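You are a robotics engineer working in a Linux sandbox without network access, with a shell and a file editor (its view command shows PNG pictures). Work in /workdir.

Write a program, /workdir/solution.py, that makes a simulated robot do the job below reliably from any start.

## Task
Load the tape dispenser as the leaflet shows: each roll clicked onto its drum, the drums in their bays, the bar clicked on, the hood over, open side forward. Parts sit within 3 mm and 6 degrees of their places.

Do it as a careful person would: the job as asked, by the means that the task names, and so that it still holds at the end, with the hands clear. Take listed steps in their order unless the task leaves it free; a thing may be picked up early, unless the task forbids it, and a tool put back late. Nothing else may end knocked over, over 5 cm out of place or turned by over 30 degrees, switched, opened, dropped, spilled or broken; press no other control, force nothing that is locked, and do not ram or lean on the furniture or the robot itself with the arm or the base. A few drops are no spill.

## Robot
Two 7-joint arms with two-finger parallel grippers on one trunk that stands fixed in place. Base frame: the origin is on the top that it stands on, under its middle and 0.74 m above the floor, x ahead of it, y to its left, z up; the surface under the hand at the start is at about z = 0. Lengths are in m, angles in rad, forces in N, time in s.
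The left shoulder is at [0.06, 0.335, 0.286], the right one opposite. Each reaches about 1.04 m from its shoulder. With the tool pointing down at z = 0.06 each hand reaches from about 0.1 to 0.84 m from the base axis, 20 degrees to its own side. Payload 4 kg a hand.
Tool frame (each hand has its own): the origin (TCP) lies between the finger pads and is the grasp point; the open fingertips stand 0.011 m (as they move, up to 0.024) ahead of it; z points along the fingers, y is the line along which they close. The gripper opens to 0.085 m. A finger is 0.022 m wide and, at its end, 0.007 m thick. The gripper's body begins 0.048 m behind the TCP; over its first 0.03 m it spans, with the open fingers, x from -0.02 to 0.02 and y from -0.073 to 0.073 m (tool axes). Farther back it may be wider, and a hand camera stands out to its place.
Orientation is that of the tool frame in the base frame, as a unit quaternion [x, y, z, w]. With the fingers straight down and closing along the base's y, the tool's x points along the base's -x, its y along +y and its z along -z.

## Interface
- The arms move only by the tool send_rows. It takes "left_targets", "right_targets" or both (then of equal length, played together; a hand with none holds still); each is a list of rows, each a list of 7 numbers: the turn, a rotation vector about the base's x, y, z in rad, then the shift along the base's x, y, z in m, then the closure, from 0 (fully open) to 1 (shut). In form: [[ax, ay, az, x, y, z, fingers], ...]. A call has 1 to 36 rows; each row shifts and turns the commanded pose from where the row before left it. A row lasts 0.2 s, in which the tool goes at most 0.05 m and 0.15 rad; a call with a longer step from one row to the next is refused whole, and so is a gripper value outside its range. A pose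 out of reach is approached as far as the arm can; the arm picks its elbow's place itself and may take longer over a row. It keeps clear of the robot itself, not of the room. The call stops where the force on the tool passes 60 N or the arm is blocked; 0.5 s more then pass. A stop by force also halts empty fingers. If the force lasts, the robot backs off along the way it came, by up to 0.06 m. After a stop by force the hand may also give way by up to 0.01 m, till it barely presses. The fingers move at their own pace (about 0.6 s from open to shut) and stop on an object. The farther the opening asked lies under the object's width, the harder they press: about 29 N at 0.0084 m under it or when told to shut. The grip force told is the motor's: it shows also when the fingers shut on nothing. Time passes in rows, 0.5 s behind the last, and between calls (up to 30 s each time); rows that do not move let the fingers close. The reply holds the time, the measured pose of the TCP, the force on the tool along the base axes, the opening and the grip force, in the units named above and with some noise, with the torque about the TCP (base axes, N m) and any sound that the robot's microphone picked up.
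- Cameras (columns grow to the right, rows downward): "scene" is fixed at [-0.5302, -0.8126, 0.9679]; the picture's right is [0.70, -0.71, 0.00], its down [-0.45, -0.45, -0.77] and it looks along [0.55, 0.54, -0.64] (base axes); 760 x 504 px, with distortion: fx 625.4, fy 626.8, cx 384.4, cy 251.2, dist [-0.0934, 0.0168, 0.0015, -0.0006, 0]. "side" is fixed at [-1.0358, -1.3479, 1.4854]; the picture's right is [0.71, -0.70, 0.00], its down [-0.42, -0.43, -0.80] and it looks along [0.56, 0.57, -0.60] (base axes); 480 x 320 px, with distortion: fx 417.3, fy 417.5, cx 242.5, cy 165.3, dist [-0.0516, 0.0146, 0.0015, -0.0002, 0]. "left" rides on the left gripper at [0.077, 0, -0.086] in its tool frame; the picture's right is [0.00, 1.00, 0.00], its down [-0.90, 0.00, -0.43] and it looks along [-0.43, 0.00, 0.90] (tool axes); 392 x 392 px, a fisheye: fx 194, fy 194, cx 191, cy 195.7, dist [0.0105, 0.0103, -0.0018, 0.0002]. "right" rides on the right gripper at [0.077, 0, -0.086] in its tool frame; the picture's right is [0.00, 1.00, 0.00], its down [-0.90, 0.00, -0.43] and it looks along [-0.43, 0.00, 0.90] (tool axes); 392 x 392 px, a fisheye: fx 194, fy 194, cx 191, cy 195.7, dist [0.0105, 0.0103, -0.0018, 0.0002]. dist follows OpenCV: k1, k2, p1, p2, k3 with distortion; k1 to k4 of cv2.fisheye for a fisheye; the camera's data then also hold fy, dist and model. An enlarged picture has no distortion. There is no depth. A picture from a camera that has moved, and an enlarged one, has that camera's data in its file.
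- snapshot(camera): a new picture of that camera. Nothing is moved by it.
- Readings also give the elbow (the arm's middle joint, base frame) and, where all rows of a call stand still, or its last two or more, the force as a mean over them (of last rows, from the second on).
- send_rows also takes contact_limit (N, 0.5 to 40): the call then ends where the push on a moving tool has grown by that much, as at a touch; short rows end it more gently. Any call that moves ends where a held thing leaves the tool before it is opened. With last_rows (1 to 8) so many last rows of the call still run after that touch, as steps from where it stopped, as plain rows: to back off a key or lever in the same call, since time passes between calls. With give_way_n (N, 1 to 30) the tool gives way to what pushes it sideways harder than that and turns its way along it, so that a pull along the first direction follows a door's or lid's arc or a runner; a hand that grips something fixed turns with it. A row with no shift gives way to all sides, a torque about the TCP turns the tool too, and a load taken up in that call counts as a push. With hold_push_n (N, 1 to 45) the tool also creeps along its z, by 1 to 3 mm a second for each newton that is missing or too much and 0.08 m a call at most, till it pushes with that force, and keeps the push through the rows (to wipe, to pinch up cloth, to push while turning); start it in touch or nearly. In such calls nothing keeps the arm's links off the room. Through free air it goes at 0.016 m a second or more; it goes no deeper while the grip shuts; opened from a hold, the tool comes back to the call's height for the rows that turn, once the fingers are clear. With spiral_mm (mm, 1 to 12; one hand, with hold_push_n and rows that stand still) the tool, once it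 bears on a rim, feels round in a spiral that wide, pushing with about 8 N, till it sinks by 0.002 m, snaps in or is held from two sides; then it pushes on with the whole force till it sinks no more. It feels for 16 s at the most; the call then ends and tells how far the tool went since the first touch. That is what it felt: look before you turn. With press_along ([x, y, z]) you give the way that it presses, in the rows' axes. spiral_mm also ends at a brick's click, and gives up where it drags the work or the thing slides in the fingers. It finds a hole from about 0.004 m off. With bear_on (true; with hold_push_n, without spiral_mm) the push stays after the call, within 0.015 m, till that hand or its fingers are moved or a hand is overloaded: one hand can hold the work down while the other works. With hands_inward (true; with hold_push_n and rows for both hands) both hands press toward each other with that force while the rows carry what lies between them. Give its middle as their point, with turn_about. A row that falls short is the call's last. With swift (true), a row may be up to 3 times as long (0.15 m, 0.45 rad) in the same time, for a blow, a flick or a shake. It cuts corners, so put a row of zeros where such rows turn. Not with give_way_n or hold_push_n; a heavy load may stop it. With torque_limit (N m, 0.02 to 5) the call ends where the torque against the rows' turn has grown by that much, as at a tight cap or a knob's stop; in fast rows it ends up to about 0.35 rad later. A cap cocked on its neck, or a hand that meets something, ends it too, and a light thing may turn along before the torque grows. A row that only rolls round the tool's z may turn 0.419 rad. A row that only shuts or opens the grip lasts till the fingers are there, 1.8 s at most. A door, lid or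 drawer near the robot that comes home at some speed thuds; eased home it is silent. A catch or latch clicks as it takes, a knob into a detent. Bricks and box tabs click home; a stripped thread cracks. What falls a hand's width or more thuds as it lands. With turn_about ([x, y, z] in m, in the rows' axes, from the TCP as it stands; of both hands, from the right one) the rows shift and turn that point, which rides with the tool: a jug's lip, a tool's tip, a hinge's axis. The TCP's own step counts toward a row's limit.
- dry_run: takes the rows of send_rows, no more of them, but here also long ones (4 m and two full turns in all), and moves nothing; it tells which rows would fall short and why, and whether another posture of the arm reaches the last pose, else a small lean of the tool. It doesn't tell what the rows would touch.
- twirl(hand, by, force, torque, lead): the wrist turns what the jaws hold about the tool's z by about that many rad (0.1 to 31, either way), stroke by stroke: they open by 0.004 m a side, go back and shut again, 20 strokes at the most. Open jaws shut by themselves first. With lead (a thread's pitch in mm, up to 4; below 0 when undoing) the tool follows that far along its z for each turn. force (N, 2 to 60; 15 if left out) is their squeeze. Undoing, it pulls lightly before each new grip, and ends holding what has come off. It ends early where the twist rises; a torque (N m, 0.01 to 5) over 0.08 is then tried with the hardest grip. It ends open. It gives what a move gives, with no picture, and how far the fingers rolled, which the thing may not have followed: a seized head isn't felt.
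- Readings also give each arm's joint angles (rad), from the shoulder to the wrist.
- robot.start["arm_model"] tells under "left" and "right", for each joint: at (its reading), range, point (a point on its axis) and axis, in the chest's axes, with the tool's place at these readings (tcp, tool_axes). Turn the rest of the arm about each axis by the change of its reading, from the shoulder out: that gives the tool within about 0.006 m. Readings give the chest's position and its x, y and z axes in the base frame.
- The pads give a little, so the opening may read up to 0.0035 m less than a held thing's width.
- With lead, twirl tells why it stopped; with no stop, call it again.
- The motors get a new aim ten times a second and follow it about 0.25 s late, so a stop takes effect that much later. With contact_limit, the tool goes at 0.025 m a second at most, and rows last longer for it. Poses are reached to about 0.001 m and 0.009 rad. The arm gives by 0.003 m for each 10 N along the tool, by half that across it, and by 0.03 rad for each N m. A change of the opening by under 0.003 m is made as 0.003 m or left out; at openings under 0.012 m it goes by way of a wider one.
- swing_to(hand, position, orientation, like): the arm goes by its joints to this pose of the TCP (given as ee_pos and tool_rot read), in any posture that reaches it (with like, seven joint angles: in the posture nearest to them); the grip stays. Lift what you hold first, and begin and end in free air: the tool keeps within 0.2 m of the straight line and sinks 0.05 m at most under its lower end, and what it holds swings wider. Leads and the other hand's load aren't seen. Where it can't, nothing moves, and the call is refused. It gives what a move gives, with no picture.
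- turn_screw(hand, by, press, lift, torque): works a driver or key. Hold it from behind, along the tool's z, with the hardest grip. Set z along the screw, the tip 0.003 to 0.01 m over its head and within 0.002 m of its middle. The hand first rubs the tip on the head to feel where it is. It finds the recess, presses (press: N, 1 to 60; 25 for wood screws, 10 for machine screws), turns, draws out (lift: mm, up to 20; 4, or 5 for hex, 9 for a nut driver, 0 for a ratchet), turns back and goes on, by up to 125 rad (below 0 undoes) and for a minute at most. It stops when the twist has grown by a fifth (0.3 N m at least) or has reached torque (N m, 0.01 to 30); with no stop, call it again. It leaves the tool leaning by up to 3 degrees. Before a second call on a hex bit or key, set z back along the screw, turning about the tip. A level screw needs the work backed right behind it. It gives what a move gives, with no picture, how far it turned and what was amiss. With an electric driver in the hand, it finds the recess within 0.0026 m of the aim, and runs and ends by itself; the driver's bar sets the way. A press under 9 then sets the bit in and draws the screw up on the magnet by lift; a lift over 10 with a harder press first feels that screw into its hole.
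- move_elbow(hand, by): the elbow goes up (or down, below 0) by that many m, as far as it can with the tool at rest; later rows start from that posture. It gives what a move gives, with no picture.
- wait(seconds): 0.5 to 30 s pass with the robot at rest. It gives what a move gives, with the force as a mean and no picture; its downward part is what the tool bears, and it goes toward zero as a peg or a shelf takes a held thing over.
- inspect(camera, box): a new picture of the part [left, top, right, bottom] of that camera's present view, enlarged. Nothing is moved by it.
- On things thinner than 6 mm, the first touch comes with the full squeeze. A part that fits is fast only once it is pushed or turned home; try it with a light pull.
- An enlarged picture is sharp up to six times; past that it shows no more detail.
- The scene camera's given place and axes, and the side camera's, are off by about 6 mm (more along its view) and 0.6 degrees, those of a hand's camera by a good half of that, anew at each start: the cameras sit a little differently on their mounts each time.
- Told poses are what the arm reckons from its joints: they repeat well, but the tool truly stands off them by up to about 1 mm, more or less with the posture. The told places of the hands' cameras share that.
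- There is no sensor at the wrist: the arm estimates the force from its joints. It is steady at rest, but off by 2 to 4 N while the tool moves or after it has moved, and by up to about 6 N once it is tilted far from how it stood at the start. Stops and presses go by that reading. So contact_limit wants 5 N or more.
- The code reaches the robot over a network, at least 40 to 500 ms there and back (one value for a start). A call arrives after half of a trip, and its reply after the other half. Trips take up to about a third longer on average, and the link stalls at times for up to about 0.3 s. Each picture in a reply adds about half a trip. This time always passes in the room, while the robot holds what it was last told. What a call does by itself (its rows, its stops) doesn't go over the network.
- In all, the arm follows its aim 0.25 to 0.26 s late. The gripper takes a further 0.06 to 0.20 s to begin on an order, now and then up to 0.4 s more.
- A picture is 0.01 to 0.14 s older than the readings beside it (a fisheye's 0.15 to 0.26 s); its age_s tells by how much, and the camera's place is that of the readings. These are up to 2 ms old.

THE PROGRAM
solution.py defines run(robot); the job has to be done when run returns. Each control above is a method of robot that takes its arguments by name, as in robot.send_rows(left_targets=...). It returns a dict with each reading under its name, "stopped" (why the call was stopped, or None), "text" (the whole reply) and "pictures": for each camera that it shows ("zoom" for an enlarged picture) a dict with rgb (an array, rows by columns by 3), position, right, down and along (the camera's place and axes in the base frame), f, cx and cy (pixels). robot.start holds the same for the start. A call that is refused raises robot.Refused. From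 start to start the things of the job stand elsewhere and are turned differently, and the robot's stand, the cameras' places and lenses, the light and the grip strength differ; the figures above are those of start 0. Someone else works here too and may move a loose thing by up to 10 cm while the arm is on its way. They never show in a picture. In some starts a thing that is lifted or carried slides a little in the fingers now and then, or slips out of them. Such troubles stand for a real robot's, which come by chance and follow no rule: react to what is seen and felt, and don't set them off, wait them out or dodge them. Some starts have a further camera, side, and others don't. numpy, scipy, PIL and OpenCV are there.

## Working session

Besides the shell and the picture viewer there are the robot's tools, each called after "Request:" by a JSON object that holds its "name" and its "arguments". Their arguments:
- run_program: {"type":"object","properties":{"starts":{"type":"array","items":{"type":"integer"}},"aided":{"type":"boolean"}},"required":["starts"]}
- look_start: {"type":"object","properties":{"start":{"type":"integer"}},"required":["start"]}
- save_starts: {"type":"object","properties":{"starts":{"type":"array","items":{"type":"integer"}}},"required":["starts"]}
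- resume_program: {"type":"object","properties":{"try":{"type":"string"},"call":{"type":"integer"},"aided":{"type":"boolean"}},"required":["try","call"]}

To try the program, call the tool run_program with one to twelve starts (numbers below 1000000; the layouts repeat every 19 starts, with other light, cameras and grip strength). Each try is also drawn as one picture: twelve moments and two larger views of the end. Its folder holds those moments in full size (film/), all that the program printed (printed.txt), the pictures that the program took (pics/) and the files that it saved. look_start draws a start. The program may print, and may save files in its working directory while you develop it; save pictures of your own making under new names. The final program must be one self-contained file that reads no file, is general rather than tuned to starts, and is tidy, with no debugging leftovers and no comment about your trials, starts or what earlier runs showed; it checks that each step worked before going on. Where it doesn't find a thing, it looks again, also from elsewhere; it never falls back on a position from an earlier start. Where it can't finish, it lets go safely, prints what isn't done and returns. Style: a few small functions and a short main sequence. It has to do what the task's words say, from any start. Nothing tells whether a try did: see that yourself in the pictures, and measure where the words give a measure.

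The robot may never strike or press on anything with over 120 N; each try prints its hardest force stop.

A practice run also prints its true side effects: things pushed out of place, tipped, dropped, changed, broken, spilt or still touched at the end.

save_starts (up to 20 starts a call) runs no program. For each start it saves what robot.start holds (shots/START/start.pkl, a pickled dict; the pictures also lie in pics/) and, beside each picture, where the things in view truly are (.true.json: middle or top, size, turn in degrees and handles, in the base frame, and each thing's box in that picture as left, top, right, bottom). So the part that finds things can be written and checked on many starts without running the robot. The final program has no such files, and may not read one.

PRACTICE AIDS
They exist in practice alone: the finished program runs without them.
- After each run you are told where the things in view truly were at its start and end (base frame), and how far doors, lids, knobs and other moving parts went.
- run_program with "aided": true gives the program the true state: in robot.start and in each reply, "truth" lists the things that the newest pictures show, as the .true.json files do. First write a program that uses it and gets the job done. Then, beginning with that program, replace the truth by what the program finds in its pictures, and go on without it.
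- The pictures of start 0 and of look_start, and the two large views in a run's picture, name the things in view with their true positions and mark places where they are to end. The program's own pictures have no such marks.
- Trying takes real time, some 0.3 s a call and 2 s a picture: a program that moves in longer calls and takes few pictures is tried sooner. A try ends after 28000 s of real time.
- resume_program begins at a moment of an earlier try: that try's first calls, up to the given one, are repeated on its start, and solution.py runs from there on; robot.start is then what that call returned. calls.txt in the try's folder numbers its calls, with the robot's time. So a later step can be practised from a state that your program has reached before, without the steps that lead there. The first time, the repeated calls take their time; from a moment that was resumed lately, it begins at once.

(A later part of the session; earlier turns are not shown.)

```bash
cd /workdir && cat src/c_vision.py src/d_search.py src/e_things.py
```

```text
# ---------------------------------------------------------------- pictures

def camera_pose(picture):
    axes = np.column_stack([picture["right"], picture["down"], picture["along"]])
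    return frame(picture["position"], Rotation.from_matrix(axes).as_rotvec())


class View:
    """A picture with its camera, and the balls of the robot that may be in the way."""

    def __init__(self, picture, camera, mounts, body):
        self.rgb, self.camera, self.mounts = picture["rgb"], camera, mounts
        self.told = camera_pose(picture)
        self.focal = np.array([picture["f"], picture.get("fy", picture["f"])])
        self.middle = np.array([picture["cx"], picture["cy"]])
        self.model, self.lens = picture.get("model"), picture.get("dist")
        self.size = np.array(self.rgb.shape[1::-1])
        self.body = body[np.linalg.norm(body[:, :3] - picture["position"], axis=1) > body[:, 3] + 0.02]
        self.cache = {}

    @property
    def pose(self):
        return self.told @ self.mounts[self.camera]

    def project(self, points):
        """Pixels of the points; far outside the picture for those that the lens doesn't take in."""
        pose = self.pose
        local = (points - pose[:3, 3]) @ pose[:3, :3]
        flat = local[..., :2] / np.maximum(local[..., 2:], 1e-6)
        square = np.sum(flat * flat, -1, keepdims=True).clip(1e-12, 9)
        if self.model == "fisheye":
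            angle = np.arctan(np.sqrt(square))
            flat = flat * angle * np.polyval([*self.lens[::-1], 1], angle * angle) / np.sqrt(square)
        elif self.model:
            k1, k2, p1, p2, k3 = self.lens
            skew = np.array([p2, p1])
            flat = flat * (np.polyval([k3, k2, k1, 1], square) + 2 * flat @ skew[:, None]) + square * skew
        return np.where(square < 3.5, flat * self.focal + self.middle, -1e4)

    def shows(self, points, margin=3):
        """Which points are in the picture and not behind the robot."""
        pixels = self.project(points)
        shown = np.all((pixels > margin) & (pixels < self.size - 1 - margin), 1)
        eye = self.pose[:3, 3]
        rays, centres = points[shown] - eye, self.body[:, :3] - eye
        along = unit(rays) @ centres.T
        gap = self.body[:, 3] ** 2 - np.sum(centres * centres, 1) + along ** 2
        front = along - np.sqrt(gap.clip(0)) < np.linalg.norm(rays, axis=1, keepdims=True)
        shown[shown] = ~np.any((gap > 0) & (along > 0) & front, 1)
        return shown

    def edge_field(self, blur):
        """The structure tensor of the picture, with the level of its grain."""
        if blur not in self.cache:
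            self.cache[blur] = edge_tensor(self.rgb.astype(np.float32), blur)
        return self.cache[blur]


def edge_tensor(image, blur):
    """For each pixel the edge's energy and its direction, as cosine and sine of twice the angle."""
    image = cv2.GaussianBlur(image, (0, 0), blur)
    across, down = cv2.Sobel(image, -1, 1, 0), cv2.Sobel(image, -1, 0, 1)
    xx, yy, xy = (cv2.transform(product, np.ones((1, 3), np.float32))
                  for product in (across * across, down * down, across * down))
    return np.dstack([xx + yy, xx - yy, 2 * xy]), float(np.median((xx + yy)[::3, ::3])) + 1e-6


def sample(image, pixels):
    pixels = pixels.astype(np.float32)
    return cv2.remap(image, pixels[..., 0], pixels[..., 1], cv2.INTER_LINEAR)


def doubled(normals):
    return np.stack([normals[..., 0] ** 2 - normals[..., 1] ** 2, 2 * normals[..., 0] * normals[..., 1]], -1)


# ---------------------------------------------------------------- fitting a model to close views

class Outline:
    """The edges of a model in one view, and how they move there with the model's parameters."""

    def __init__(self, view, edges, place, values):
        self.view = view
        points = place(values, edges[:, 0])
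        self.pixels = view.project(points)
        along = unit(view.project(place(values, edges[:, 0] + 0.1 * MM * edges[:, 1])) - self.pixels)
        self.normals = along[:, ::-1] * (1, -1)
        self.rates = np.stack([(view.project(place(values + nudge, edges[:, 0])) - self.pixels) / 1e-5
                               for nudge in 1e-5 * np.eye(len(values))], -1).clip(-1e5, 1e5)
        self.scale = view.focal[0] / np.linalg.norm(points.mean(0) - view.pose[:3, 3])

    def support(self, steps, slack):
        """How well the picture's edges bear out each of many steps of the parameters."""
        tensor, grain = self.view.edge_field(1.2)
        field = cv2.GaussianBlur(tensor[..., 1:] / (tensor[..., :1] + 8 * grain), (0, 0),
                                 max(0.8, slack * self.scale))
        some = slice(None, None, 1 + len(self.pixels) // 250)
        pixels = self.pixels[some] + np.moveaxis(self.rates[some] @ steps.T, -1, 0)
        return np.sum(sample(field, pixels) * doubled(self.normals[some]), (1, 2)) * some.step

    def match(self, reach):
        """Offset (m) of the nearest like edge across each sample, and the trust in it."""
        tensor, grain = self.view.edge_field(1.0)
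        span = max(2.0, round(reach * self.scale))
        offsets = np.arange(-span, span + 0.1, 0.5)
        line = sample(tensor, self.pixels[:, None] + offsets[:, None] * self.normals[:, None])
        response = np.sum(line[..., 1:] * doubled(self.normals)[:, None], -1)
        before, here, after = response[:, :-2], response[:, 1:-1], response[:, 2:]
        trust = (here / (line[:, 1:-1, 0] + 6 * grain) * (here >= before) * (here > after)).clip(0)
        merit = trust * np.exp(-0.7 * (offsets[1:-1] / span) ** 2) * here.clip(1e-9) ** 0.15
        best = np.arange(len(merit)), merit.argmax(1)
        vertex = (before - after)[best] / (before - 2 * here + after)[best].clip(None, -1e-9)
        return (offsets[1:-1][best[1]] + 0.25 * vertex.clip(-1, 1)) / self.scale, trust[best]


def fit(views, edges_in, place, spread):
    """The parameters that lay a model's edges on those of the pictures, and the share that fits.

    place(values, points) puts model points into the room; spread tells how far each value
    may be from zero. A random search that narrows is followed by robust least squares.
    """
    def outlines(values):
        return [Outline(view, edges, place, values) for view, edges in shown if len(edges) > 5]

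    values, cover = np.zeros(len(spread)), np.diag(spread ** 2)
    shown = [(view, edges_in(values, view)) for view in views]
    for slack in (2.0, 1.5, 1.1, 0.8, 0.6, 0.4):
        if not (lines := outlines(values)):
            return values, 0.0
        steps = np.vstack([0 * values, RANDOM.multivariate_normal(0 * values, cover, 1200)])
        merit = sum(line.support(steps, slack * MM) for line in lines)
        merit *= np.exp(-0.02 * np.mean(((values + steps) / spread) ** 2, 1))
        best = steps[np.argsort(-merit)[:24]]
        cover = 1.5 * np.cov(best.T) + 0.08 * cover
        values = values + best[0]
    shown = [(view, edges_in(values, view)) for view in views]
    for reach in (2.0, 1.5, 1.0, 1.0, 0.8):
        if not (lines := outlines(values)):
            return values, 0.0
        rates = np.vstack([np.einsum("ni,nij->nj", k.normals, k.rates) / k.scale for k in lines])
        offset, trust = np.hstack([line.match(reach * MM) for line in lines])
        pixel = np.hstack([np.full(len(k.pixels), max(1 / k.scale, 0.3 * MM)) for k in lines])
        step = 0 * values
        for _ in range(5):
            weight = trust ** 2 / (pixel ** 2 * reach + (offset - rates @ step) ** 2) / 8
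            step = np.linalg.solve(rates.T @ (rates * weight[:, None]) + np.diag(spread ** -2.0),
                                   rates.T @ (weight * offset) - values / spread ** 2)
        values = values + step
    return values, float(np.mean((trust > 0.4) & (np.abs(offset - rates @ step) < 0.25 * MM + 0.7 * pixel)))


# ---------------------------------------------------------------- searching the table

CELL = 4 * MM
TABLE_AREA = np.array([[-0.3, -1.1], [1.25, 1.1]])
# Red over green, green over blue and brightness, as logarithms against the table: mean, then spread.
COLOURS = {"teal": ((-0.22, -0.03, -0.45), (0.09, 0.07, 0.45)), "wood": ((0.19, 0.29, 0), (0.07, 0.09, 0.3)),
           "yellow": ((0.2, 0.85, -0.15), (0.12, 0.3, 0.4)), "red": ((0.75, 0.13, -0.4), (0.3, 0.16, 0.45)),
           "blue": ((-0.2, -0.38, -0.3), (0.2, 0.14, 0.4)), "cream": ((0, 0.03, 0.36), (0.06, 0.06, 0.18)),
           "steel": ((-0.02, -0.02, 0.4), (0.06, 0.06, 0.3)), "black": ((0, 0, -1.0), (0.08, 0.08, 0.4))}


def table_tint(view):
    """The picture as logarithms against the colour of the table."""
    spots = np.array(lattice(np.arange(0, 0.7, 0.015), np.arange(-0.6, 0.6, 0.015), 0))
    spots = spots[view.shows(spots)]
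    image = np.log(view.rgb.astype(np.float32) + 8)
    seen = sample(image, view.project(spots)[None])[0] if len(spots) > 60 else image[::4, ::4].reshape(-1, 3)
    greys = seen[np.ptp(seen, axis=1) <= np.median(np.ptp(seen, axis=1)) + 0.05]
    return image - np.median(greys, 0)


class TopView:
    """Maps of edges and colours at any height over the table, merged from several views."""

    def __init__(self, views, area, screens):
        self.views, self.screens, self.corner = views, screens, area[0]
        self.tints = [table_tint(view) for view in views]
        self.coarse = np.ceil((area[1] - area[0]) / (4 * CELL)).astype(int)
        self.layers = {}

    def layer(self, level):
        if level not in self.layers:
            xs, ys = (self.corner[k] + (4 * np.arange(self.coarse[k]) + 1.5) * CELL for k in (0, 1))
            points = np.array(lattice(xs, ys, level * CELL))
            total, weights = 0, 0.05
            for view, tint in zip(self.views, self.tints):
                eye = view.pose[:3, 3]
                shown = view.shows(points)
                for solids, pose in self.screens:
                    shown &= ~hidden(solids, carry(inverse(pose), points), carry(inverse(pose), eye))
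                rays = eye - points
                blur = np.linalg.norm(rays, axis=1) / view.focal[0] / unit(rays)[:, 2].clip(0.05) ** 0.5
                weight = shown / (1 + (blur / CELL) ** 4) * (1 if view.camera in SIDES else 0.25)
                weight = self.refined(cv2.erode(weight.reshape(self.coarse), None))
                image = sample(tint, self.refined(view.project(points)))
                total = total + weight[..., None] * self.features(image)
                weights = weights + weight
            self.layers[level] = np.ascontiguousarray(np.moveaxis(total / weights[..., None], -1, 0))
        return self.layers[level]

    def refined(self, coarse):
        return cv2.resize(coarse.reshape(*self.coarse, -1).astype(np.float32), None, fx=4, fy=4)

    @staticmethod
    def features(image):
        tensor, _ = edge_tensor(image, 0.6)
        edges = cv2.GaussianBlur(tensor[..., 1:] / (tensor[..., :1] + 0.08), (0, 0), 0.7)
        mix = np.array([[1, -1, 0], [0, 1, -1], [1 / 3] * 3])
        likes = [cv2.transform(image, np.c_[mix, -np.array(mean)] / np.array(spread)[:, None])
                 for mean, spread in COLOURS.values()]
        return cv2.merge([edges] + [cv2.exp(cv2.transform(k * k, np.full((1, 3), -0.5))) for k in likes])

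    def gathered(self, points, channel, weights):
        """For every place on the table, the weighted sum of a map at these offsets from it."""
        total = np.zeros(4 * self.coarse, np.float32)
        for (i, j, level), weight in zip(np.round(points / CELL).astype(int), weights):
            rows, columns = (np.s_[max(0, -k):max(0, n - max(0, k))] for k, n in zip((i, j), total.shape))
            source = self.layer(level)[channel][max(0, i):, max(0, j):]
            target = total[rows, columns]
            target += np.float32(weight) * source[:target.shape[0], :target.shape[1]]
        return total

    def scores(self, shape, pose):
        edges = shape.visible(carry(inverse(pose), 5 * Z + 0.01 * X))
        edges = edges[np.abs(edges[:, 1] @ pose[2, :3]) < 0.5]
        edges = edges[np.linspace(0, len(edges) - 1, 70).astype(int)]
        places, normals = carry(pose, edges[:, 0]), unit(edges[:, 1] @ pose[:2, :3].T) * (1, -1)
        outline = sum(self.gathered(places, k, doubled(normals)[:, k] / len(edges)) for k in (0, 1))
        tones = [self.gathered(carry(pose, points), 2 + list(COLOURS).index(colour), [1 / len(points)] * len(points))
                 for colour, points in shape.paint.items()]
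        return outline.clip(0) * np.prod(tones, 0) ** (1 / len(tones))

    def candidates(self, shape, rests, count=6):
        """The likeliest poses of a shape, with their scores."""
        step = min(0.3, 1.6 * CELL / np.linalg.norm(shape.skin[:, :2], axis=1).max())
        poses = [spin(yaw) @ rest for rest, turn in rests
                 for yaw in np.linspace(0, turn, int(turn / step) + 1, endpoint=False)]
        best, which = np.zeros(4 * self.coarse, np.float32), np.zeros(4 * self.coarse, int)
        for k, pose in enumerate(poses):
            score = self.scores(shape, pose)
            which[score > best] = k
            best = np.maximum(best, score)
        peaks = np.argwhere((best == cv2.dilate(best, np.ones((15, 15)))) & (best > 0.004))
        peaks = sorted(map(tuple, peaks), key=lambda peak: -best[peak])[:count]
        return [(float(best[p]), frame([*self.corner + np.array(p) * CELL, 0]) @ poses[which[p]]) for p in peaks]

# ---------------------------------------------------------------- the things and how they are held

Grasp = namedtuple("Grasp", "tool width opening cost")
# Poses in the frame of a base thing, and the heights over them at which the aim is checked.
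Goal = namedtuple("Goal", "base poses stages")


def yaws(step):
    return [spin(angle * DEG) for angle in range(0, 360, step)]


def pinches(point, into, closing, width, opening, tilts, copies, cost=0.0):
    """Grasps with the lowest corner of the pads at a point (mm), leaning by these degrees."""
    grasps = []
    for tilt, across in itertools.product(sorted({*tilts, *-np.array(tilts)}), (closing, -closing)):
        z = carry(spin(tilt * DEG, across), into)
        x = np.cross(across, z)
        lead = PAD_HALF * np.sign(tilt) * (x - np.cross(across, into) * max(0, 1 - abs(tilt) / 45))
        tool = axes_frame(across, z, np.array(point) * MM + lead - tip_reach(width * MM) * z)
        grasps += [Grasp(copy @ tool, width * MM, opening * MM, cost + 0.6 * (tilt / 45) ** 2) for copy in copies]
    return grasps


def stub_grasps(width):
    half_turn = yaws(15)[:12]
    return (pinches((0, 0, ROLL_SEAT + width + 2), -Z, Y, 10, 32, (0, 15, 30, 45, 58), half_turn)
            + pinches((0, 0, 8), Z, Y, 10, 32, (0, 30), half_turn))


def face_grasps(width):
    copies = [quarter @ spin(turn * DEG) for quarter in QUARTERS for turn in (35, 45, 55)]
    return pinches((30, 0, ROLL_SEAT + width / 2), -X, Z, width, width + 16, (0,), copies)


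def wall_grasps(width):
    flip = frame((0, 0, width * MM), np.pi * X)
    return pinches((0, 41.7, max(2, width - 13)), -Z, Y, 7.5, 24, (0, 15, 30, 45, 58),
                   yaws(15) + [turn @ flip for turn in yaws(15)])


def rim_presses(width):
    return pinches((0, 0, ROLL_SEAT + width), -Z, Y, 74, 74, (0, 15, 30, 45), yaws(15)[:12])


def bar_grasps():
    flips = [np.eye(4), spin(np.pi, X)]
    tilts = (0, 15, 30, 45)
    return (pinches((0, 0, -4), -Z, Y, 16, 36, tilts, flips) + pinches((0, 6, 0), Y, Z, 12, 32, tilts, flips, 1)
            + [grasp for x in (-40, 40) for grasp in pinches((x, 0, -4), -Z, Y, 16, 36, tilts, flips, 2)])


class Thing:
    """A thing's model, the ways it can lie (tilt, turn and period in degrees), and where it is."""

    def __init__(self, name, shape, rests, grasps=(), twin=None, soft=False):
        self.name, self.shape, self.grasps, self.soft = name, shape, list(grasps), soft
        self.twin = twin
        self.rests = []
        for tilt, turn, period in rests:
            pose = spin(tilt * DEG, X) @ spin(turn * DEG)
            self.rests.append((raised(pose, -carry(pose, shape.skin)[:, 2].min()), period * DEG))
        self.middle = (shape.skin.min(0) + shape.skin.max(0)) / 2
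        self.probes = shape.skin[thinned(shape.skin, np.ptp(shape.skin, axis=0).max() / 8)]
        self.pose, self.sure = None, False

    @property
    def centre(self):
        return carry(self.pose, self.middle)


def make_things():
    about = spin(np.pi)
    knob = pinches((0, 0, 118), -Z, Y, 19, 40, (0, 15, 30, 45), yaws(15)[:12])
    things = [Thing("leaflet", leaflet_shape(), [(0, 0, 360)]),
              Thing("carton", carton_shape(), [(0, 0, 180)]),
              Thing("dispenser", dispenser_shape(), [(0, 0, 360)], twin=about),
              Thing("board", board_shape(), [(0, 0, 180)]),
              Thing("hood", hood_shape(), [(0, 0, 180)], knob, twin=about),
              Thing("bar", bar_shape(), [(0, 0, 180), (90, 0, 180)], bar_grasps())]
    for colour, width in ROLL_WIDTH.items():
        fallen = [(tilt, 45, 360) for tilt in (19, 98, 148)]
        wheel = [(tilt, turn, 360) for tilt in (19, 90, 162) for turn in (0, 45)]
        things += [Thing(f"{colour} drum", Shape(drum_pieces(width), drum_paint(colour), step=2.5),
                         [(0, 0, 90), (180, 0, 90), *fallen], stub_grasps(width)),
                   Thing(f"{width} mm roll", roll_shape(width), [(0, 0, 1), (90, 0, 180)], wall_grasps(width),
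                         soft=True),
                   Thing(f"loaded {colour} drum", loaded_shape(colour), [(0, 0, 90), (180, 0, 90), *wheel],
                         stub_grasps(width) + face_grasps(width))]
    return {thing.name: thing for thing in things}
```

```bash
cd /workdir && cat src/f_hand.py src/g_look.py
```

```text
# ---------------------------------------------------------------- moving

class Hand:
    """One arm: its readings, its moves and what it holds."""

    def __init__(self, bench, side):
        self.bench, self.side = bench, side
        self.chain = Chain(bench.robot.start, side)
        self.eye = inverse(self.pose) @ camera_pose(bench.robot.start["pictures"][side])
        self.asked = self.opening
        self.load, self.grip, self.width = None, None, 0
        self.shunned = []

    def reading(self, name):
        return self.bench.state[f"{self.side}_{name}"]

    @property
    def pose(self):
        return frame(self.reading("ee_pos"), Rotation.from_quat(self.reading("tool_rot")).as_rotvec())

    @property
    def joints(self):
        return np.array(self.reading("joint angles"))

    @property
    def opening(self):
        return float(np.clip(self.reading("gripper_width"), 0, OPEN))

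    @property
    def other(self):
        return next(hand for hand in self.bench.hands if hand is not self)

    def carried(self):
        """The hand and its load as balls in the tool's frame."""
        if not self.load:
            return hand_balls(self.opening)
        points = carry(self.grip, self.load.probes)
        return np.vstack([hand_balls(self.opening), np.c_[points, np.full(len(points), 4 * MM)]])

    def body(self):
        return self.chain.balls(self.joints, hand_balls(self.opening))[0]

    def send(self, steps, **limits):
        rows = [[*map(float, step), 1 - self.asked / OPEN] for step in steps]
        return self.bench.call("send_rows", **{f"{self.side}_targets": rows}, **limits)

    def set_opening(self, opening):
        if abs(opening - self.asked) > 1e-4:
            self.asked = opening
            self.send([np.zeros(6)])

    def move(self, pose, speed=0.025, **limits):
        """Goes straight to the pose; tells whether the move was stopped."""
        way = np.r_[turn_between(self.pose, pose), pose[:3, 3] - self.pose[:3, 3]]
        count = int(max(np.linalg.norm(way[:3]) / 0.1, np.linalg.norm(way[3:]) / speed)) + 1
        return bool(self.send([way / count] * min(count, 36), **limits)["stopped"])

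    def reach(self, pose, **limits):
        """A straight move that has to arrive."""
        for _ in range(3):
            self.move(pose, **limits)
            self.check_load()
            distance, angle = apart(self.pose, pose)
            if distance < 3 * MM and angle < 2 * DEG:
                return
        self.shunned.append(pose)
        raise Trouble(f"the {self.side} hand was held up")

    def swing(self, joints, halvings=2):
        """Goes by the joints, in legs that are short enough to follow the planned way."""
        for goal in np.linspace(self.joints, joints, int(np.abs(joints - self.joints).max() / 1.3) + 2)[1:]:
            pose = self.chain.forward(goal)[0][0]
            try:
                self.bench.call("swing_to", hand=self.side, position=pose[:3, 3].tolist(), like=goal.tolist(),
                                orientation=Rotation.from_matrix(pose[:3, :3]).as_quat().tolist())
            except self.bench.robot.Refused:
                if halvings:
                    self.swing((self.joints + goal) / 2, halvings - 1)
                    self.swing(goal, halvings - 1)
            self.check_load()
            if apart(self.pose, pose)[0] > 0.015:
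                raise Trouble(f"the {self.side} arm didn't get through")

    def push_down(self, force):
        """Presses with a force; tells whether something clicked."""
        reply = self.send([np.zeros(6)] * 5, hold_push_n=force, press_along=[0, 0, -1])
        return "snap" in str(reply.get("heard"))

    def take_hold(self, thing, grasp):
        self.set_opening(0)
        if abs(self.opening - grasp.width) > 3.5 * MM:
            self.set_opening(grasp.opening)
            thing.sure = False
            raise Trouble(f"the fingers missed the {thing.name}")
        self.load, self.grip, self.width = thing, inverse(self.pose) @ thing.pose, self.opening

    def let_go(self, opening):
        self.set_opening(opening)
        self.load = None

    def check_load(self):
        if self.load and self.opening < self.width / 2:
            thing, self.load = self.load, None
            thing.pose, thing.sure = raised(thing.pose, -thing.pose[2, 3]), False
            raise Trouble(f"the {thing.name} slipped out")


class Room:
    """What one arm has to keep clear of."""

    def __init__(self, hand, without=(), other_arm=True, extra=MAST[:0]):
        self.hand, things = hand, hand.bench.things
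        skins = [carry(t.pose, t.shape.skin) for t in things.values()
                 if t.pose is not None and t is not hand.load and t not in without]
        self.things = cKDTree(np.vstack(skins + [-Z]))
        self.balls = np.vstack([MAST, extra, hand.other.chain.column] + [hand.other.body()] * other_arm)
        self.body = cKDTree(self.balls[:, :3])
        self.wall = hand.bench.wall()

    def gaps(self, joints, carried):
        """For each posture the least gap to anything but the table, and the height of its lowest point."""
        balls = self.hand.chain.balls(joints, carried)
        centres, radii = balls[..., :3], balls[..., 3]
        distance, nearest = self.body.query(centres, k=3, distance_upper_bound=0.2)
        gap = (distance - self.balls[nearest.clip(0, len(self.balls) - 1), 3]).min(-1)
        gap = np.minimum(gap, self.things.query(centres, distance_upper_bound=0.12, eps=0.02)[0])
        gap = np.minimum(gap, centres @ self.wall[:3] + self.wall[3])
        own = np.concatenate([np.broadcast_to(self.hand.chain.column[::2], (len(balls), 5, 4)), balls[:, :5]], 1)
        far = np.linalg.norm(centres[:, 14:, None] - own[:, None, :, :3], axis=-1) - own[:, None, :, 3]
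        gap[:, 14:] = np.minimum(gap[:, 14:], far.min(-1))
        return (gap - radii).min(1).clip(None, 0.06), (centres[..., 2] - radii).min(1)

    def rate(self, tools, carried, ways=(), least=3 * MM, in_tool=False, upright=0.7):
        """Cost of each tool pose, come to from these offsets, and the posture at the farthest offset."""
        chain, hand = self.hand.chain, self.hand
        _, first, copies = np.unique(tools[:, :3].round(4) + 0.0, axis=0, return_index=True, return_inverse=True)
        tools = tools[first]
        joints, fine = chain.solve(tools)
        cost = np.where(fine, upright * (np.arccos(-tools[:, 2, 2].clip(-1, 1)) / (45 * DEG)) ** 2, np.inf)
        for pose in hand.shunned:
            distance, angle = apart(tools, pose)
            cost += 3 * np.exp(-(distance / 0.15) ** 2 - (angle / 0.5) ** 2)
        for way in (0 * Z, *ways):
            left = np.flatnonzero(cost < np.inf)
            if not len(left):
                break
            poses = tools[left]
            poses[:, :3, 3] += poses[:, :3, :3] @ way if in_tool else way
            reached, fine = chain.solve(poses, joints[left]) if way.any() else (joints[left], True)
            gap, lowest = self.gaps(reached, carried)
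            fine &= (np.abs(reached - joints[left]).max(1) < 0.9) & (gap > least) & (lowest > 0)
            crowding = 3 * np.exp(-gap.clip(0) / 0.006) + 0.8 * np.exp(-gap.clip(0) / 0.03)
            cost[left] += np.where(fine, (crowding + strain(reached)) / (1 + len(ways)) ** 0.5, np.inf)
            joints[left] = reached
        cost += 0.06 * np.abs(joints - hand.joints).max(1)
        return cost[copies.ravel()], joints[copies.ravel()]

    def route(self, goal):
        """Postures that lead to the goal through free air, high over the table."""
        start, carried = self.hand.joints, self.hand.carried()
        gap, lowest = self.gaps(np.array([start, goal]), carried)
        margin = np.minimum(0.022, np.minimum(0.7 * gap, gap - 2 * MM))
        floor = np.minimum(self.hand.bench.floor, lowest - 0.008)

        def free(joints):
            ends = np.abs(joints[:, None] - [start, goal]).max(-1) < 0.35
            gaps, heights = self.gaps(joints, carried)
            return (gaps > np.where(ends, margin, 0.022).min(1)) & (heights > floor.min())

        def leg_free(a, b):
            return free(np.linspace(a, b, int(np.abs(b - a) @ (25, 25, 15, 20, 10, 10, 4)) + 2)).all()

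        if leg_free(start, goal):
            return [goal]
        between = start + RANDOM.uniform(-0.1, 1.1, (500, 1)) * (goal - start)
        drawn_in = self.hand.chain.facing(0, -0.1)[0] - between
        between += RANDOM.uniform(0, 1, (500, 1)) * drawn_in * (0, 1, 1, 1, 1, 1, 0)
        between += RANDOM.normal(size=(500, 7)) * (0.3, 0.2, 0.05, 0.25, 0.2, 0.3, 0.3) * RANDOM.uniform(0, 1.3, (500, 1))
        between = between.clip(self.hand.chain.limits[:, 0] + 0.1, self.hand.chain.limits[:, 1] - 0.1)
        nodes = np.vstack([start, goal, between[free(between)][:200]])
        lengths, checked = cdist(*[nodes * (1, 1, 0.7, 0.8, 0.5, 0.5, 0.2)] * 2) + 0.15, set()
        for _ in range(600):
            before = dijkstra(lengths, indices=1, return_predecessors=True)[1]
            path = [0]
            while path[-1] > 1 or len(path) == 1:
                path.append(before[path[-1]])
            if path[-1] < 0:
                break
            for a, b in zip(path, path[1:]):
                if (a, b) not in checked and not leg_free(nodes[a], nodes[b]):
                    lengths[a, b] = lengths[b, a] = 0
                    break
                checked.add((a, b))
            else:
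                return nodes[path[1:]]
        return None


def strain(joints):
    """A cost for postures that are stretched, twisted or near the ends of the joints."""
    size = np.abs(joints)
    return (((0.55 - size[:, 3]).clip(0) / 0.25) ** 2 + ((size[:, 3] - 2.3).clip(0) / 0.2) ** 2
            + ((size[:, 5] - 1.8).clip(0) / 0.2) ** 2 + ((size[:, 6] - 2.4).clip(0) / 0.5) ** 2
            + 2 * size[:, 2] ** 2 + 0.1 * size[:, 4] ** 2 + 0.4 * np.exp(-(size[:, 5] / 0.25) ** 2))


def make_way(hand, postures):
    """Folds the other arm away if it is near these postures."""
    other = hand.other
    busy = hand.chain.balls(postures, hand.carried()).reshape(-1, 4)[::2]

    def gap(joints):
        balls = other.chain.balls(joints, other.carried())[:, 3::2]
        return np.array([(cdist(b[:, :3], busy[:, :3]) - b[:, 3:] - busy[:, 3]).min() for b in balls])

    if gap(other.joints)[0] > 0.09:
        return
    parks = np.vstack([other.chain.facing(np.arange(-2.1, 2.2, 0.3), lean, 1.65) for lean in (-0.1, -0.35)])
    parks[:, 6] = other.joints[6].clip(-2.5, 2.5)
    room = Room(other)
    cost = 3 * np.exp(-gap(parks) / 0.06) + 0.15 * np.abs(parks - other.joints).max(1)
    cost[room.gaps(parks, other.carried())[0] < 0.03] = np.inf
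    for k in np.argsort(cost)[:3]:
        if cost[k] < np.inf and (legs := room.route(parks[k])) is not None:
            for leg in legs:
                other.swing(leg)
            return


def travel(hand, goal, other_stays=False):
    if not other_stays:
        make_way(hand, np.linspace(hand.joints, goal, 5)[1:])
    legs = Room(hand).route(goal)
    try:
        if legs is None:
            raise Trouble(f"no free way for the {hand.side} arm")
        for leg in legs:
            hand.swing(leg)
    except Trouble:
        hand.shunned.append(hand.chain.forward(goal)[0][0])
        raise


# ---------------------------------------------------------------- looking

# How far a pose may be off: shifts, then turns.
LYING = np.array([5 * MM, 5 * MM, 1.5 * MM, 0.6 * DEG, 0.6 * DEG, 4 * DEG])
LOOSE = np.array([5 * MM, 5 * MM, 5 * MM, 6 * DEG, 6 * DEG, 7 * DEG])
KNOWN = np.array([1.5 * MM, 1.5 * MM, 1.2 * MM, 0.6 * DEG, 0.6 * DEG, 0.8 * DEG])
IN_HAND = np.array([2.5 * MM, 0.8 * MM, 3 * MM, 2 * DEG, 5 * DEG, 2 * DEG])
GOOD_FIT = 0.4


class Bench:
    """The robot, and what is known of the things on the table."""

    def __init__(self, robot):
        self.robot, self.state = robot, dict(robot.start)
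        self.hands = [Hand(self, side) for side in SIDES]
        self.mounts = {camera: np.eye(4) for camera in robot.start["pictures"]}
        self.things = make_things()
        self.floor = 0.3
        self.first = {camera: self.view(picture, camera) for camera, picture in robot.start["pictures"].items()}

    def call(self, name, **arguments):
        reply = getattr(self.robot, name)(**arguments)
        self.state.update(reply)
        for hand in self.hands:
            if hand.load:
                hand.load.pose = hand.pose @ hand.grip
        return reply

    def view(self, picture, camera):
        body = np.vstack([MAST] + [balls for hand in self.hands for balls in (hand.chain.column, hand.body())])
        return View(picture, camera, self.mounts, body)

    def snapshot(self, camera):
        return self.view(self.call("snapshot", camera=camera)["pictures"][camera], camera)

    def foreseen(self, hand):
        """The view that a hand's camera would give now, without a new picture."""
        place = zip(("right", "down", "along", "position"), (hand.pose @ hand.eye)[:3].T)
        return self.view({**self.robot.start["pictures"][hand.side], **dict(place)}, hand.side)

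    def zoom(self, hand, thing):
        """A picture that is filled by the thing."""
        whole = self.foreseen(hand)
        pixels = whole.project(carry(thing.pose, thing.probes))
        pixels = pixels[pixels[:, 0] > -1e3]
        if len(pixels) > 3:
            rim = 0.014 * whole.focal[0] / np.linalg.norm(thing.centre - whole.pose[:3, 3])
            half = max(np.ptp(pixels, axis=0).max() / 2 + rim, 30)
            middle = ((pixels.min(0) + pixels.max(0)) / 2).clip(half, whole.size - half)
            if half < 125:
                corners = np.r_[middle - half, middle + half].astype(int).tolist()
                return self.view(self.call("inspect", camera=hand.side, box=corners)["pictures"]["zoom"], hand.side)
        return self.snapshot(hand.side)

    def wall(self):
        """A plane behind the leaflet, which stands with its back to the wall."""
        pose = self.things["leaflet"].pose
        if pose is None:
            return np.array([0, 0, 1, 1.0])
        normal = -pose[:3, 1]
        offsets = [0.1 - normal @ pose[:3, 3]] + [0.11 - normal @ hand.chain.points[1] for hand in self.hands]
        return np.r_[normal, max(offsets)]

    def unhidden(self, thing, points, eye, through=()):
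        """Which points have no other thing in front of them."""
        free = np.ones(len(points), bool)
        for other in self.things.values():
            if other is not thing and other.pose is not None and other not in through:
                back = inverse(other.pose)
                free &= ~hidden(other.shape.solids, carry(back, points), carry(back, eye))
        return free


def match_pose(bench, thing, views, guess, spread, pivot=None, shape=None):
    """The pose near a guess at which a thing fits the views, and the share of its edges that do.

    The pose varies in the axes of the pivot. Two more values let a soft ring flatten in the grip.
    """
    shape = shape or thing.shape
    pivot = frame(carry(guess, thing.middle)) if pivot is None else pivot
    local = inverse(pivot) @ guess
    across = np.cross(local[:3, 2], Y)

    def pose_at(values):
        return pivot @ frame(values[:3], values[3:6]) @ local

    def place(values, points):
        points = carry(local, points)
        if len(values) > 6:
            points = points * (1, 1 - values[6], 1) + np.outer((points - local[:3, 3]) @ across, across) * values[7]
        return carry(pivot @ frame(values[:3], values[3:6]), points)

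    def edges_in(values, view):
        eye = view.pose[:3, 3]
        edges = shape.visible(carry(inverse(pose_at(values)), eye))
        edges = edges[view.shows(place(values, edges[:, 0]))]
        return edges[bench.unhidden(thing, place(values, edges[:, 0]), eye)]

    values, share = fit(views, edges_in, place, spread)
    return pose_at(values), share


def locate(bench, hand, thing, *spreads):
    """Takes a close picture and corrects the thing's pose; tells whether it is there."""
    view = bench.zoom(hand, thing)
    for spread in spreads:
        pose, share = match_pose(bench, thing, [view], thing.pose, spread)
        if share > GOOD_FIT:
            thing.pose = pose
            return True
    return False


def locate_load(bench, hand):
    """Measures how the load sits in the fingers."""
    thing, view = hand.load, bench.zoom(hand, hand.load)
    hand.check_load()
    pivot = hand.pose @ frame(Z * (tip_reach(hand.opening) - 5 * MM))
    for widening in (1, 3):
        spread = np.r_[IN_HAND * (widening, 1, widening, 1, widening, 1), [0.07, 0.07] * thing.soft]
        pose, share = match_pose(bench, thing, [view], thing.pose, spread, pivot)
        if share > GOOD_FIT:
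            thing.pose, hand.grip = pose, inverse(hand.pose) @ pose
            return True
    return False


def outlooks(point, distances, eye):
    """Tool poses from which the hand's camera looks at a point."""
    directions = [Z] + [carry(turn @ spin(slope * DEG, Y), Z) for slope in (22, 42) for turn in yaws(40)]
    return np.array([axes_frame(unit(np.cross(d, X)), -d, point + distance * d) @ roll @ frame(-eye[:3, 3])
                     for d in directions for distance in distances for roll in yaws(72)])


def go_look(bench, point, distance, earlier, thing=None, hands=None):
    """Brings a camera to a clear view of a point that differs from the earlier ones."""
    mount = bench.hands[0].eye
    tools = outlooks(point, (distance, 1.45 * distance), mount)
    eyes = carry(tools, mount[:3, 3])
    cost = 2 * np.linalg.norm(eyes - point, axis=1) / distance
    cost += [4 * np.mean(~bench.unhidden(thing, point + 0.03 * np.array([X, Y, -X, -Y]), eye)) for eye in eyes]
    for view in earlier:
        cost += 2.5 * np.exp(-np.sum((eyes - view.pose[:3, 3]) ** 2, 1) / (0.5 * distance) ** 2)
        cost += 1.5 * np.exp(-apart(tools @ mount, view.pose)[1] ** 2)
    choices = []
    for hand in hands or bench.hands:
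        room = Room(hand, other_arm=False)
        effort, joints = room.rate(tools, hand.carried(), least=0.03)
        effort[carry(tools, hand.carried()[:, :3])[..., 2].min(1) < bench.floor + 0.015] = np.inf
        total = cost + 0.5 * effort + 3 * bool(hand.load) + 0.25 * np.abs(joints - hand.joints).max(1)
        choices += [(total[k], hand, joints[k]) for k in np.argsort(total)[:3] if total[k] < np.inf]
    for _, hand, joints in sorted(choices, key=lambda choice: choice[0]):
        load = hand.load
        try:
            travel(hand, joints)
            return hand
        except Trouble:
            if hand.load is not load:
                raise
    return None


def in_sight(bench, hand, thing):
    view, points = bench.foreseen(hand), carry(thing.pose, thing.probes)
    ray = view.pose[:3, 3] - thing.centre
    seen = view.shows(points, 12) & bench.unhidden(thing, points, view.pose[:3, 3])
    return seen.mean() > 0.8 and np.linalg.norm(ray) < 0.6 and unit(ray)[2] > 0.6


def study(bench, thing, spread):
    """Checks a supposed pose of a thing in close views, against its look-alikes."""
    views = [bench.zoom(hand, thing) for hand in bench.hands if in_sight(bench, hand, thing)]
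    for _ in range(3):
        if len(views) > (thing.twin is not None):
            guesses = [thing.pose] + [thing.pose @ thing.twin for _ in [0] if thing.twin is not None]
            fits = sorted((match_pose(bench, thing, views, guess, spread) for guess in guesses), key=lambda f: -f[1])
            pose, share = fits[0]
            rivals = [f[1] for f in fits[1:]] + [
                match_pose(bench, thing, views, thing.pose, spread, shape=other.shape)[1]
                for other in bench.things.values() if other.soft and thing.soft and other is not thing]
            lead = share - max(rivals, default=0)
            if share > GOOD_FIT and lead > 0.03:
                thing.pose, thing.sure = pose, True
                return True
            if len(views) > 1 and (share < 0.6 * GOOD_FIT or lead < -0.03):
                break
        if hand := go_look(bench, thing.centre, 0.27, views, thing):
            views.append(bench.zoom(hand, thing))
    return False


def identify(bench, thing, top, fallen):
    """Tries the likeliest places of a thing in a top view."""
    taken = [other.centre for other in bench.things.values()
             if other.sure and other is not thing and other.grasps and other.soft == thing.soft]
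    before = thing.pose
    found = top.candidates(thing.shape, thing.rests if fallen else thing.rests[:1])
    found = [(score, pose) for score, pose in found
             if all(np.linalg.norm((carry(pose, thing.middle) - centre)[:2]) > 0.025 for centre in taken)]
    for score, thing.pose in found[:3]:
        if score > 0.3 * found[0][0] and study(bench, thing, LOOSE if fallen else LYING):
            return True
    thing.pose = before
    return False


def screens(bench):
    return [(t.shape.solids, t.pose) for t in map(bench.things.get, ("leaflet", "carton")) if t.pose is not None]


def sweep(bench, points, distance):
    """Wide pictures of some points, each from a new side."""
    views = []
    for point in points:
        if hand := go_look(bench, point, distance, views):
            views.append(bench.snapshot(hand.side))
    return views


def table_points(bench, offsets):
    return [carry(bench.things["leaflet"].pose, (x, -0.28, 0)) for x in offsets]


def find(bench, thing):
    """Looks for a thing that isn't where it was: near that place, then all over the table."""
    if thing.pose is not None:
        spot = thing.centre * (1, 1, 0)
        top = TopView(sweep(bench, [spot] * 3, 0.36), spot[:2] + [[-0.3], [0.3]], screens(bench))
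        if identify(bench, thing, top, fallen=True):
            return
    thing.pose = None
    views = sweep(bench, table_points(bench, np.arange(-0.6, 0.7, 0.2)), 0.4)
    views += [bench.snapshot(camera) for camera in bench.mounts if camera not in SIDES]
    if not identify(bench, thing, TopView(views, TABLE_AREA, screens(bench)), fallen=True):
        raise Missing(f"the {thing.name} can't be found")


def calibrate(bench, hand):
    """Finds how the camera sits on the hand, from views of the dispenser; gives wide pictures too."""
    dispenser, views, wide, sightings = bench.things["dispenser"], [], [], []
    points = dispenser.probes[::5]
    for distance in (0.3, 0.25, 0.36, 0.25, 0.3, 0.25, 0.36, 0.3):
        if len(sightings) < 5 and go_look(bench, dispenser.centre, distance, views, dispenser, [hand]):
            views.append(bench.zoom(hand, dispenser))
            wide += [bench.snapshot(hand.side)] if len(wide) < 2 else []
            fits = [match_pose(bench, dispenser, views[-1:], dispenser.pose @ turn, LYING * (1, 1, 3, 1, 1, 1))
                    for turn in (np.eye(4), dispenser.twin)[:1 if dispenser.sure else 2]]
            pose, share = max(fits, key=lambda f: f[1])
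            if share > GOOD_FIT:
                dispenser.pose, dispenser.sure = pose, True
                sightings.append((views[-1].told, carry(inverse(views[-1].pose) @ pose, points)))
    if len(sightings) < 3:
        raise Trouble(f"the {hand.side} camera got no good views of the dispenser")

    def misses(values):
        truth = carry(dispenser.pose @ frame(values[6:9], values[9:]), points)
        mount = frame(values[:3], values[3:6])
        errors = [(carry(told @ mount, seen) - truth).ravel() / len(points) ** 0.5 for told, seen in sightings]
        return np.concatenate([*errors, values[:6] * (0.1, 0.1, 0.1, 0.05, 0.05, 0.05)]) / MM

    values = least_squares(misses, np.zeros(12), loss="soft_l1", f_scale=0.1).x
    bench.mounts[hand.side] = frame(values[:3], values[3:6])
    dispenser.pose = dispenser.pose @ frame(values[6:9], values[9:])
    return wide


def first_views(bench):
    """Wide pictures from high up, with the wrists turned three ways."""
    views = list(bench.first.values())
    for hand in bench.hands:
        hand.reach(raised(hand.pose, max(0.35 - hand.pose[2, 3], 0.01)))
    for hand in bench.hands:
        out = (hand.pose[:3, 3] - hand.chain.points[0])[:2]
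        joints = hand.chain.facing(np.arctan2(out[1], out[0]), 0.12, 1.3)[0]
        for roll in np.array([2.1, 0, -2.1]) * (1 if hand.joints[6] > 0 else -1):
            joints[6] = roll
            travel(hand, joints)
            views.append(bench.snapshot(hand.side))
    return views


def survey(bench):
    """Finds all the things, and calibrates both hand cameras on the way."""
    things, views = bench.things, first_views(bench)
    top = TopView(views, TABLE_AREA, [])
    for thing in (things["leaflet"], things["dispenser"]):
        found = top.candidates(thing.shape, thing.rests)
        if not found:
            raise Missing(f"the {thing.name} can't be found")
        fits = [match_pose(bench, thing, [v for v in views if v.camera in SIDES], pose, LYING) for _, pose in found]
        thing.pose = max(fits, key=lambda f: f[1])[0]
    bench.floor = 0.155
    for hand in bench.hands:
        views += calibrate(bench, hand)
    views += sweep(bench, table_points(bench, (-0.55, -0.4, 0.5)), 0.4)
    top = TopView(views, TABLE_AREA, screens(bench))
    for score, pose in top.candidates(things["carton"].shape, things["carton"].rests)[:1]:
        things["carton"].pose = pose if score > 0.15 else None
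    loose = [t for t in things.values() if t.pose is None and t.name != "carton" and "loaded" not in t.name]
    for thing in [t for t in loose if not identify(bench, t, top, fallen=False)]:
        find(bench, thing)
    bench.floor = 0.125
```

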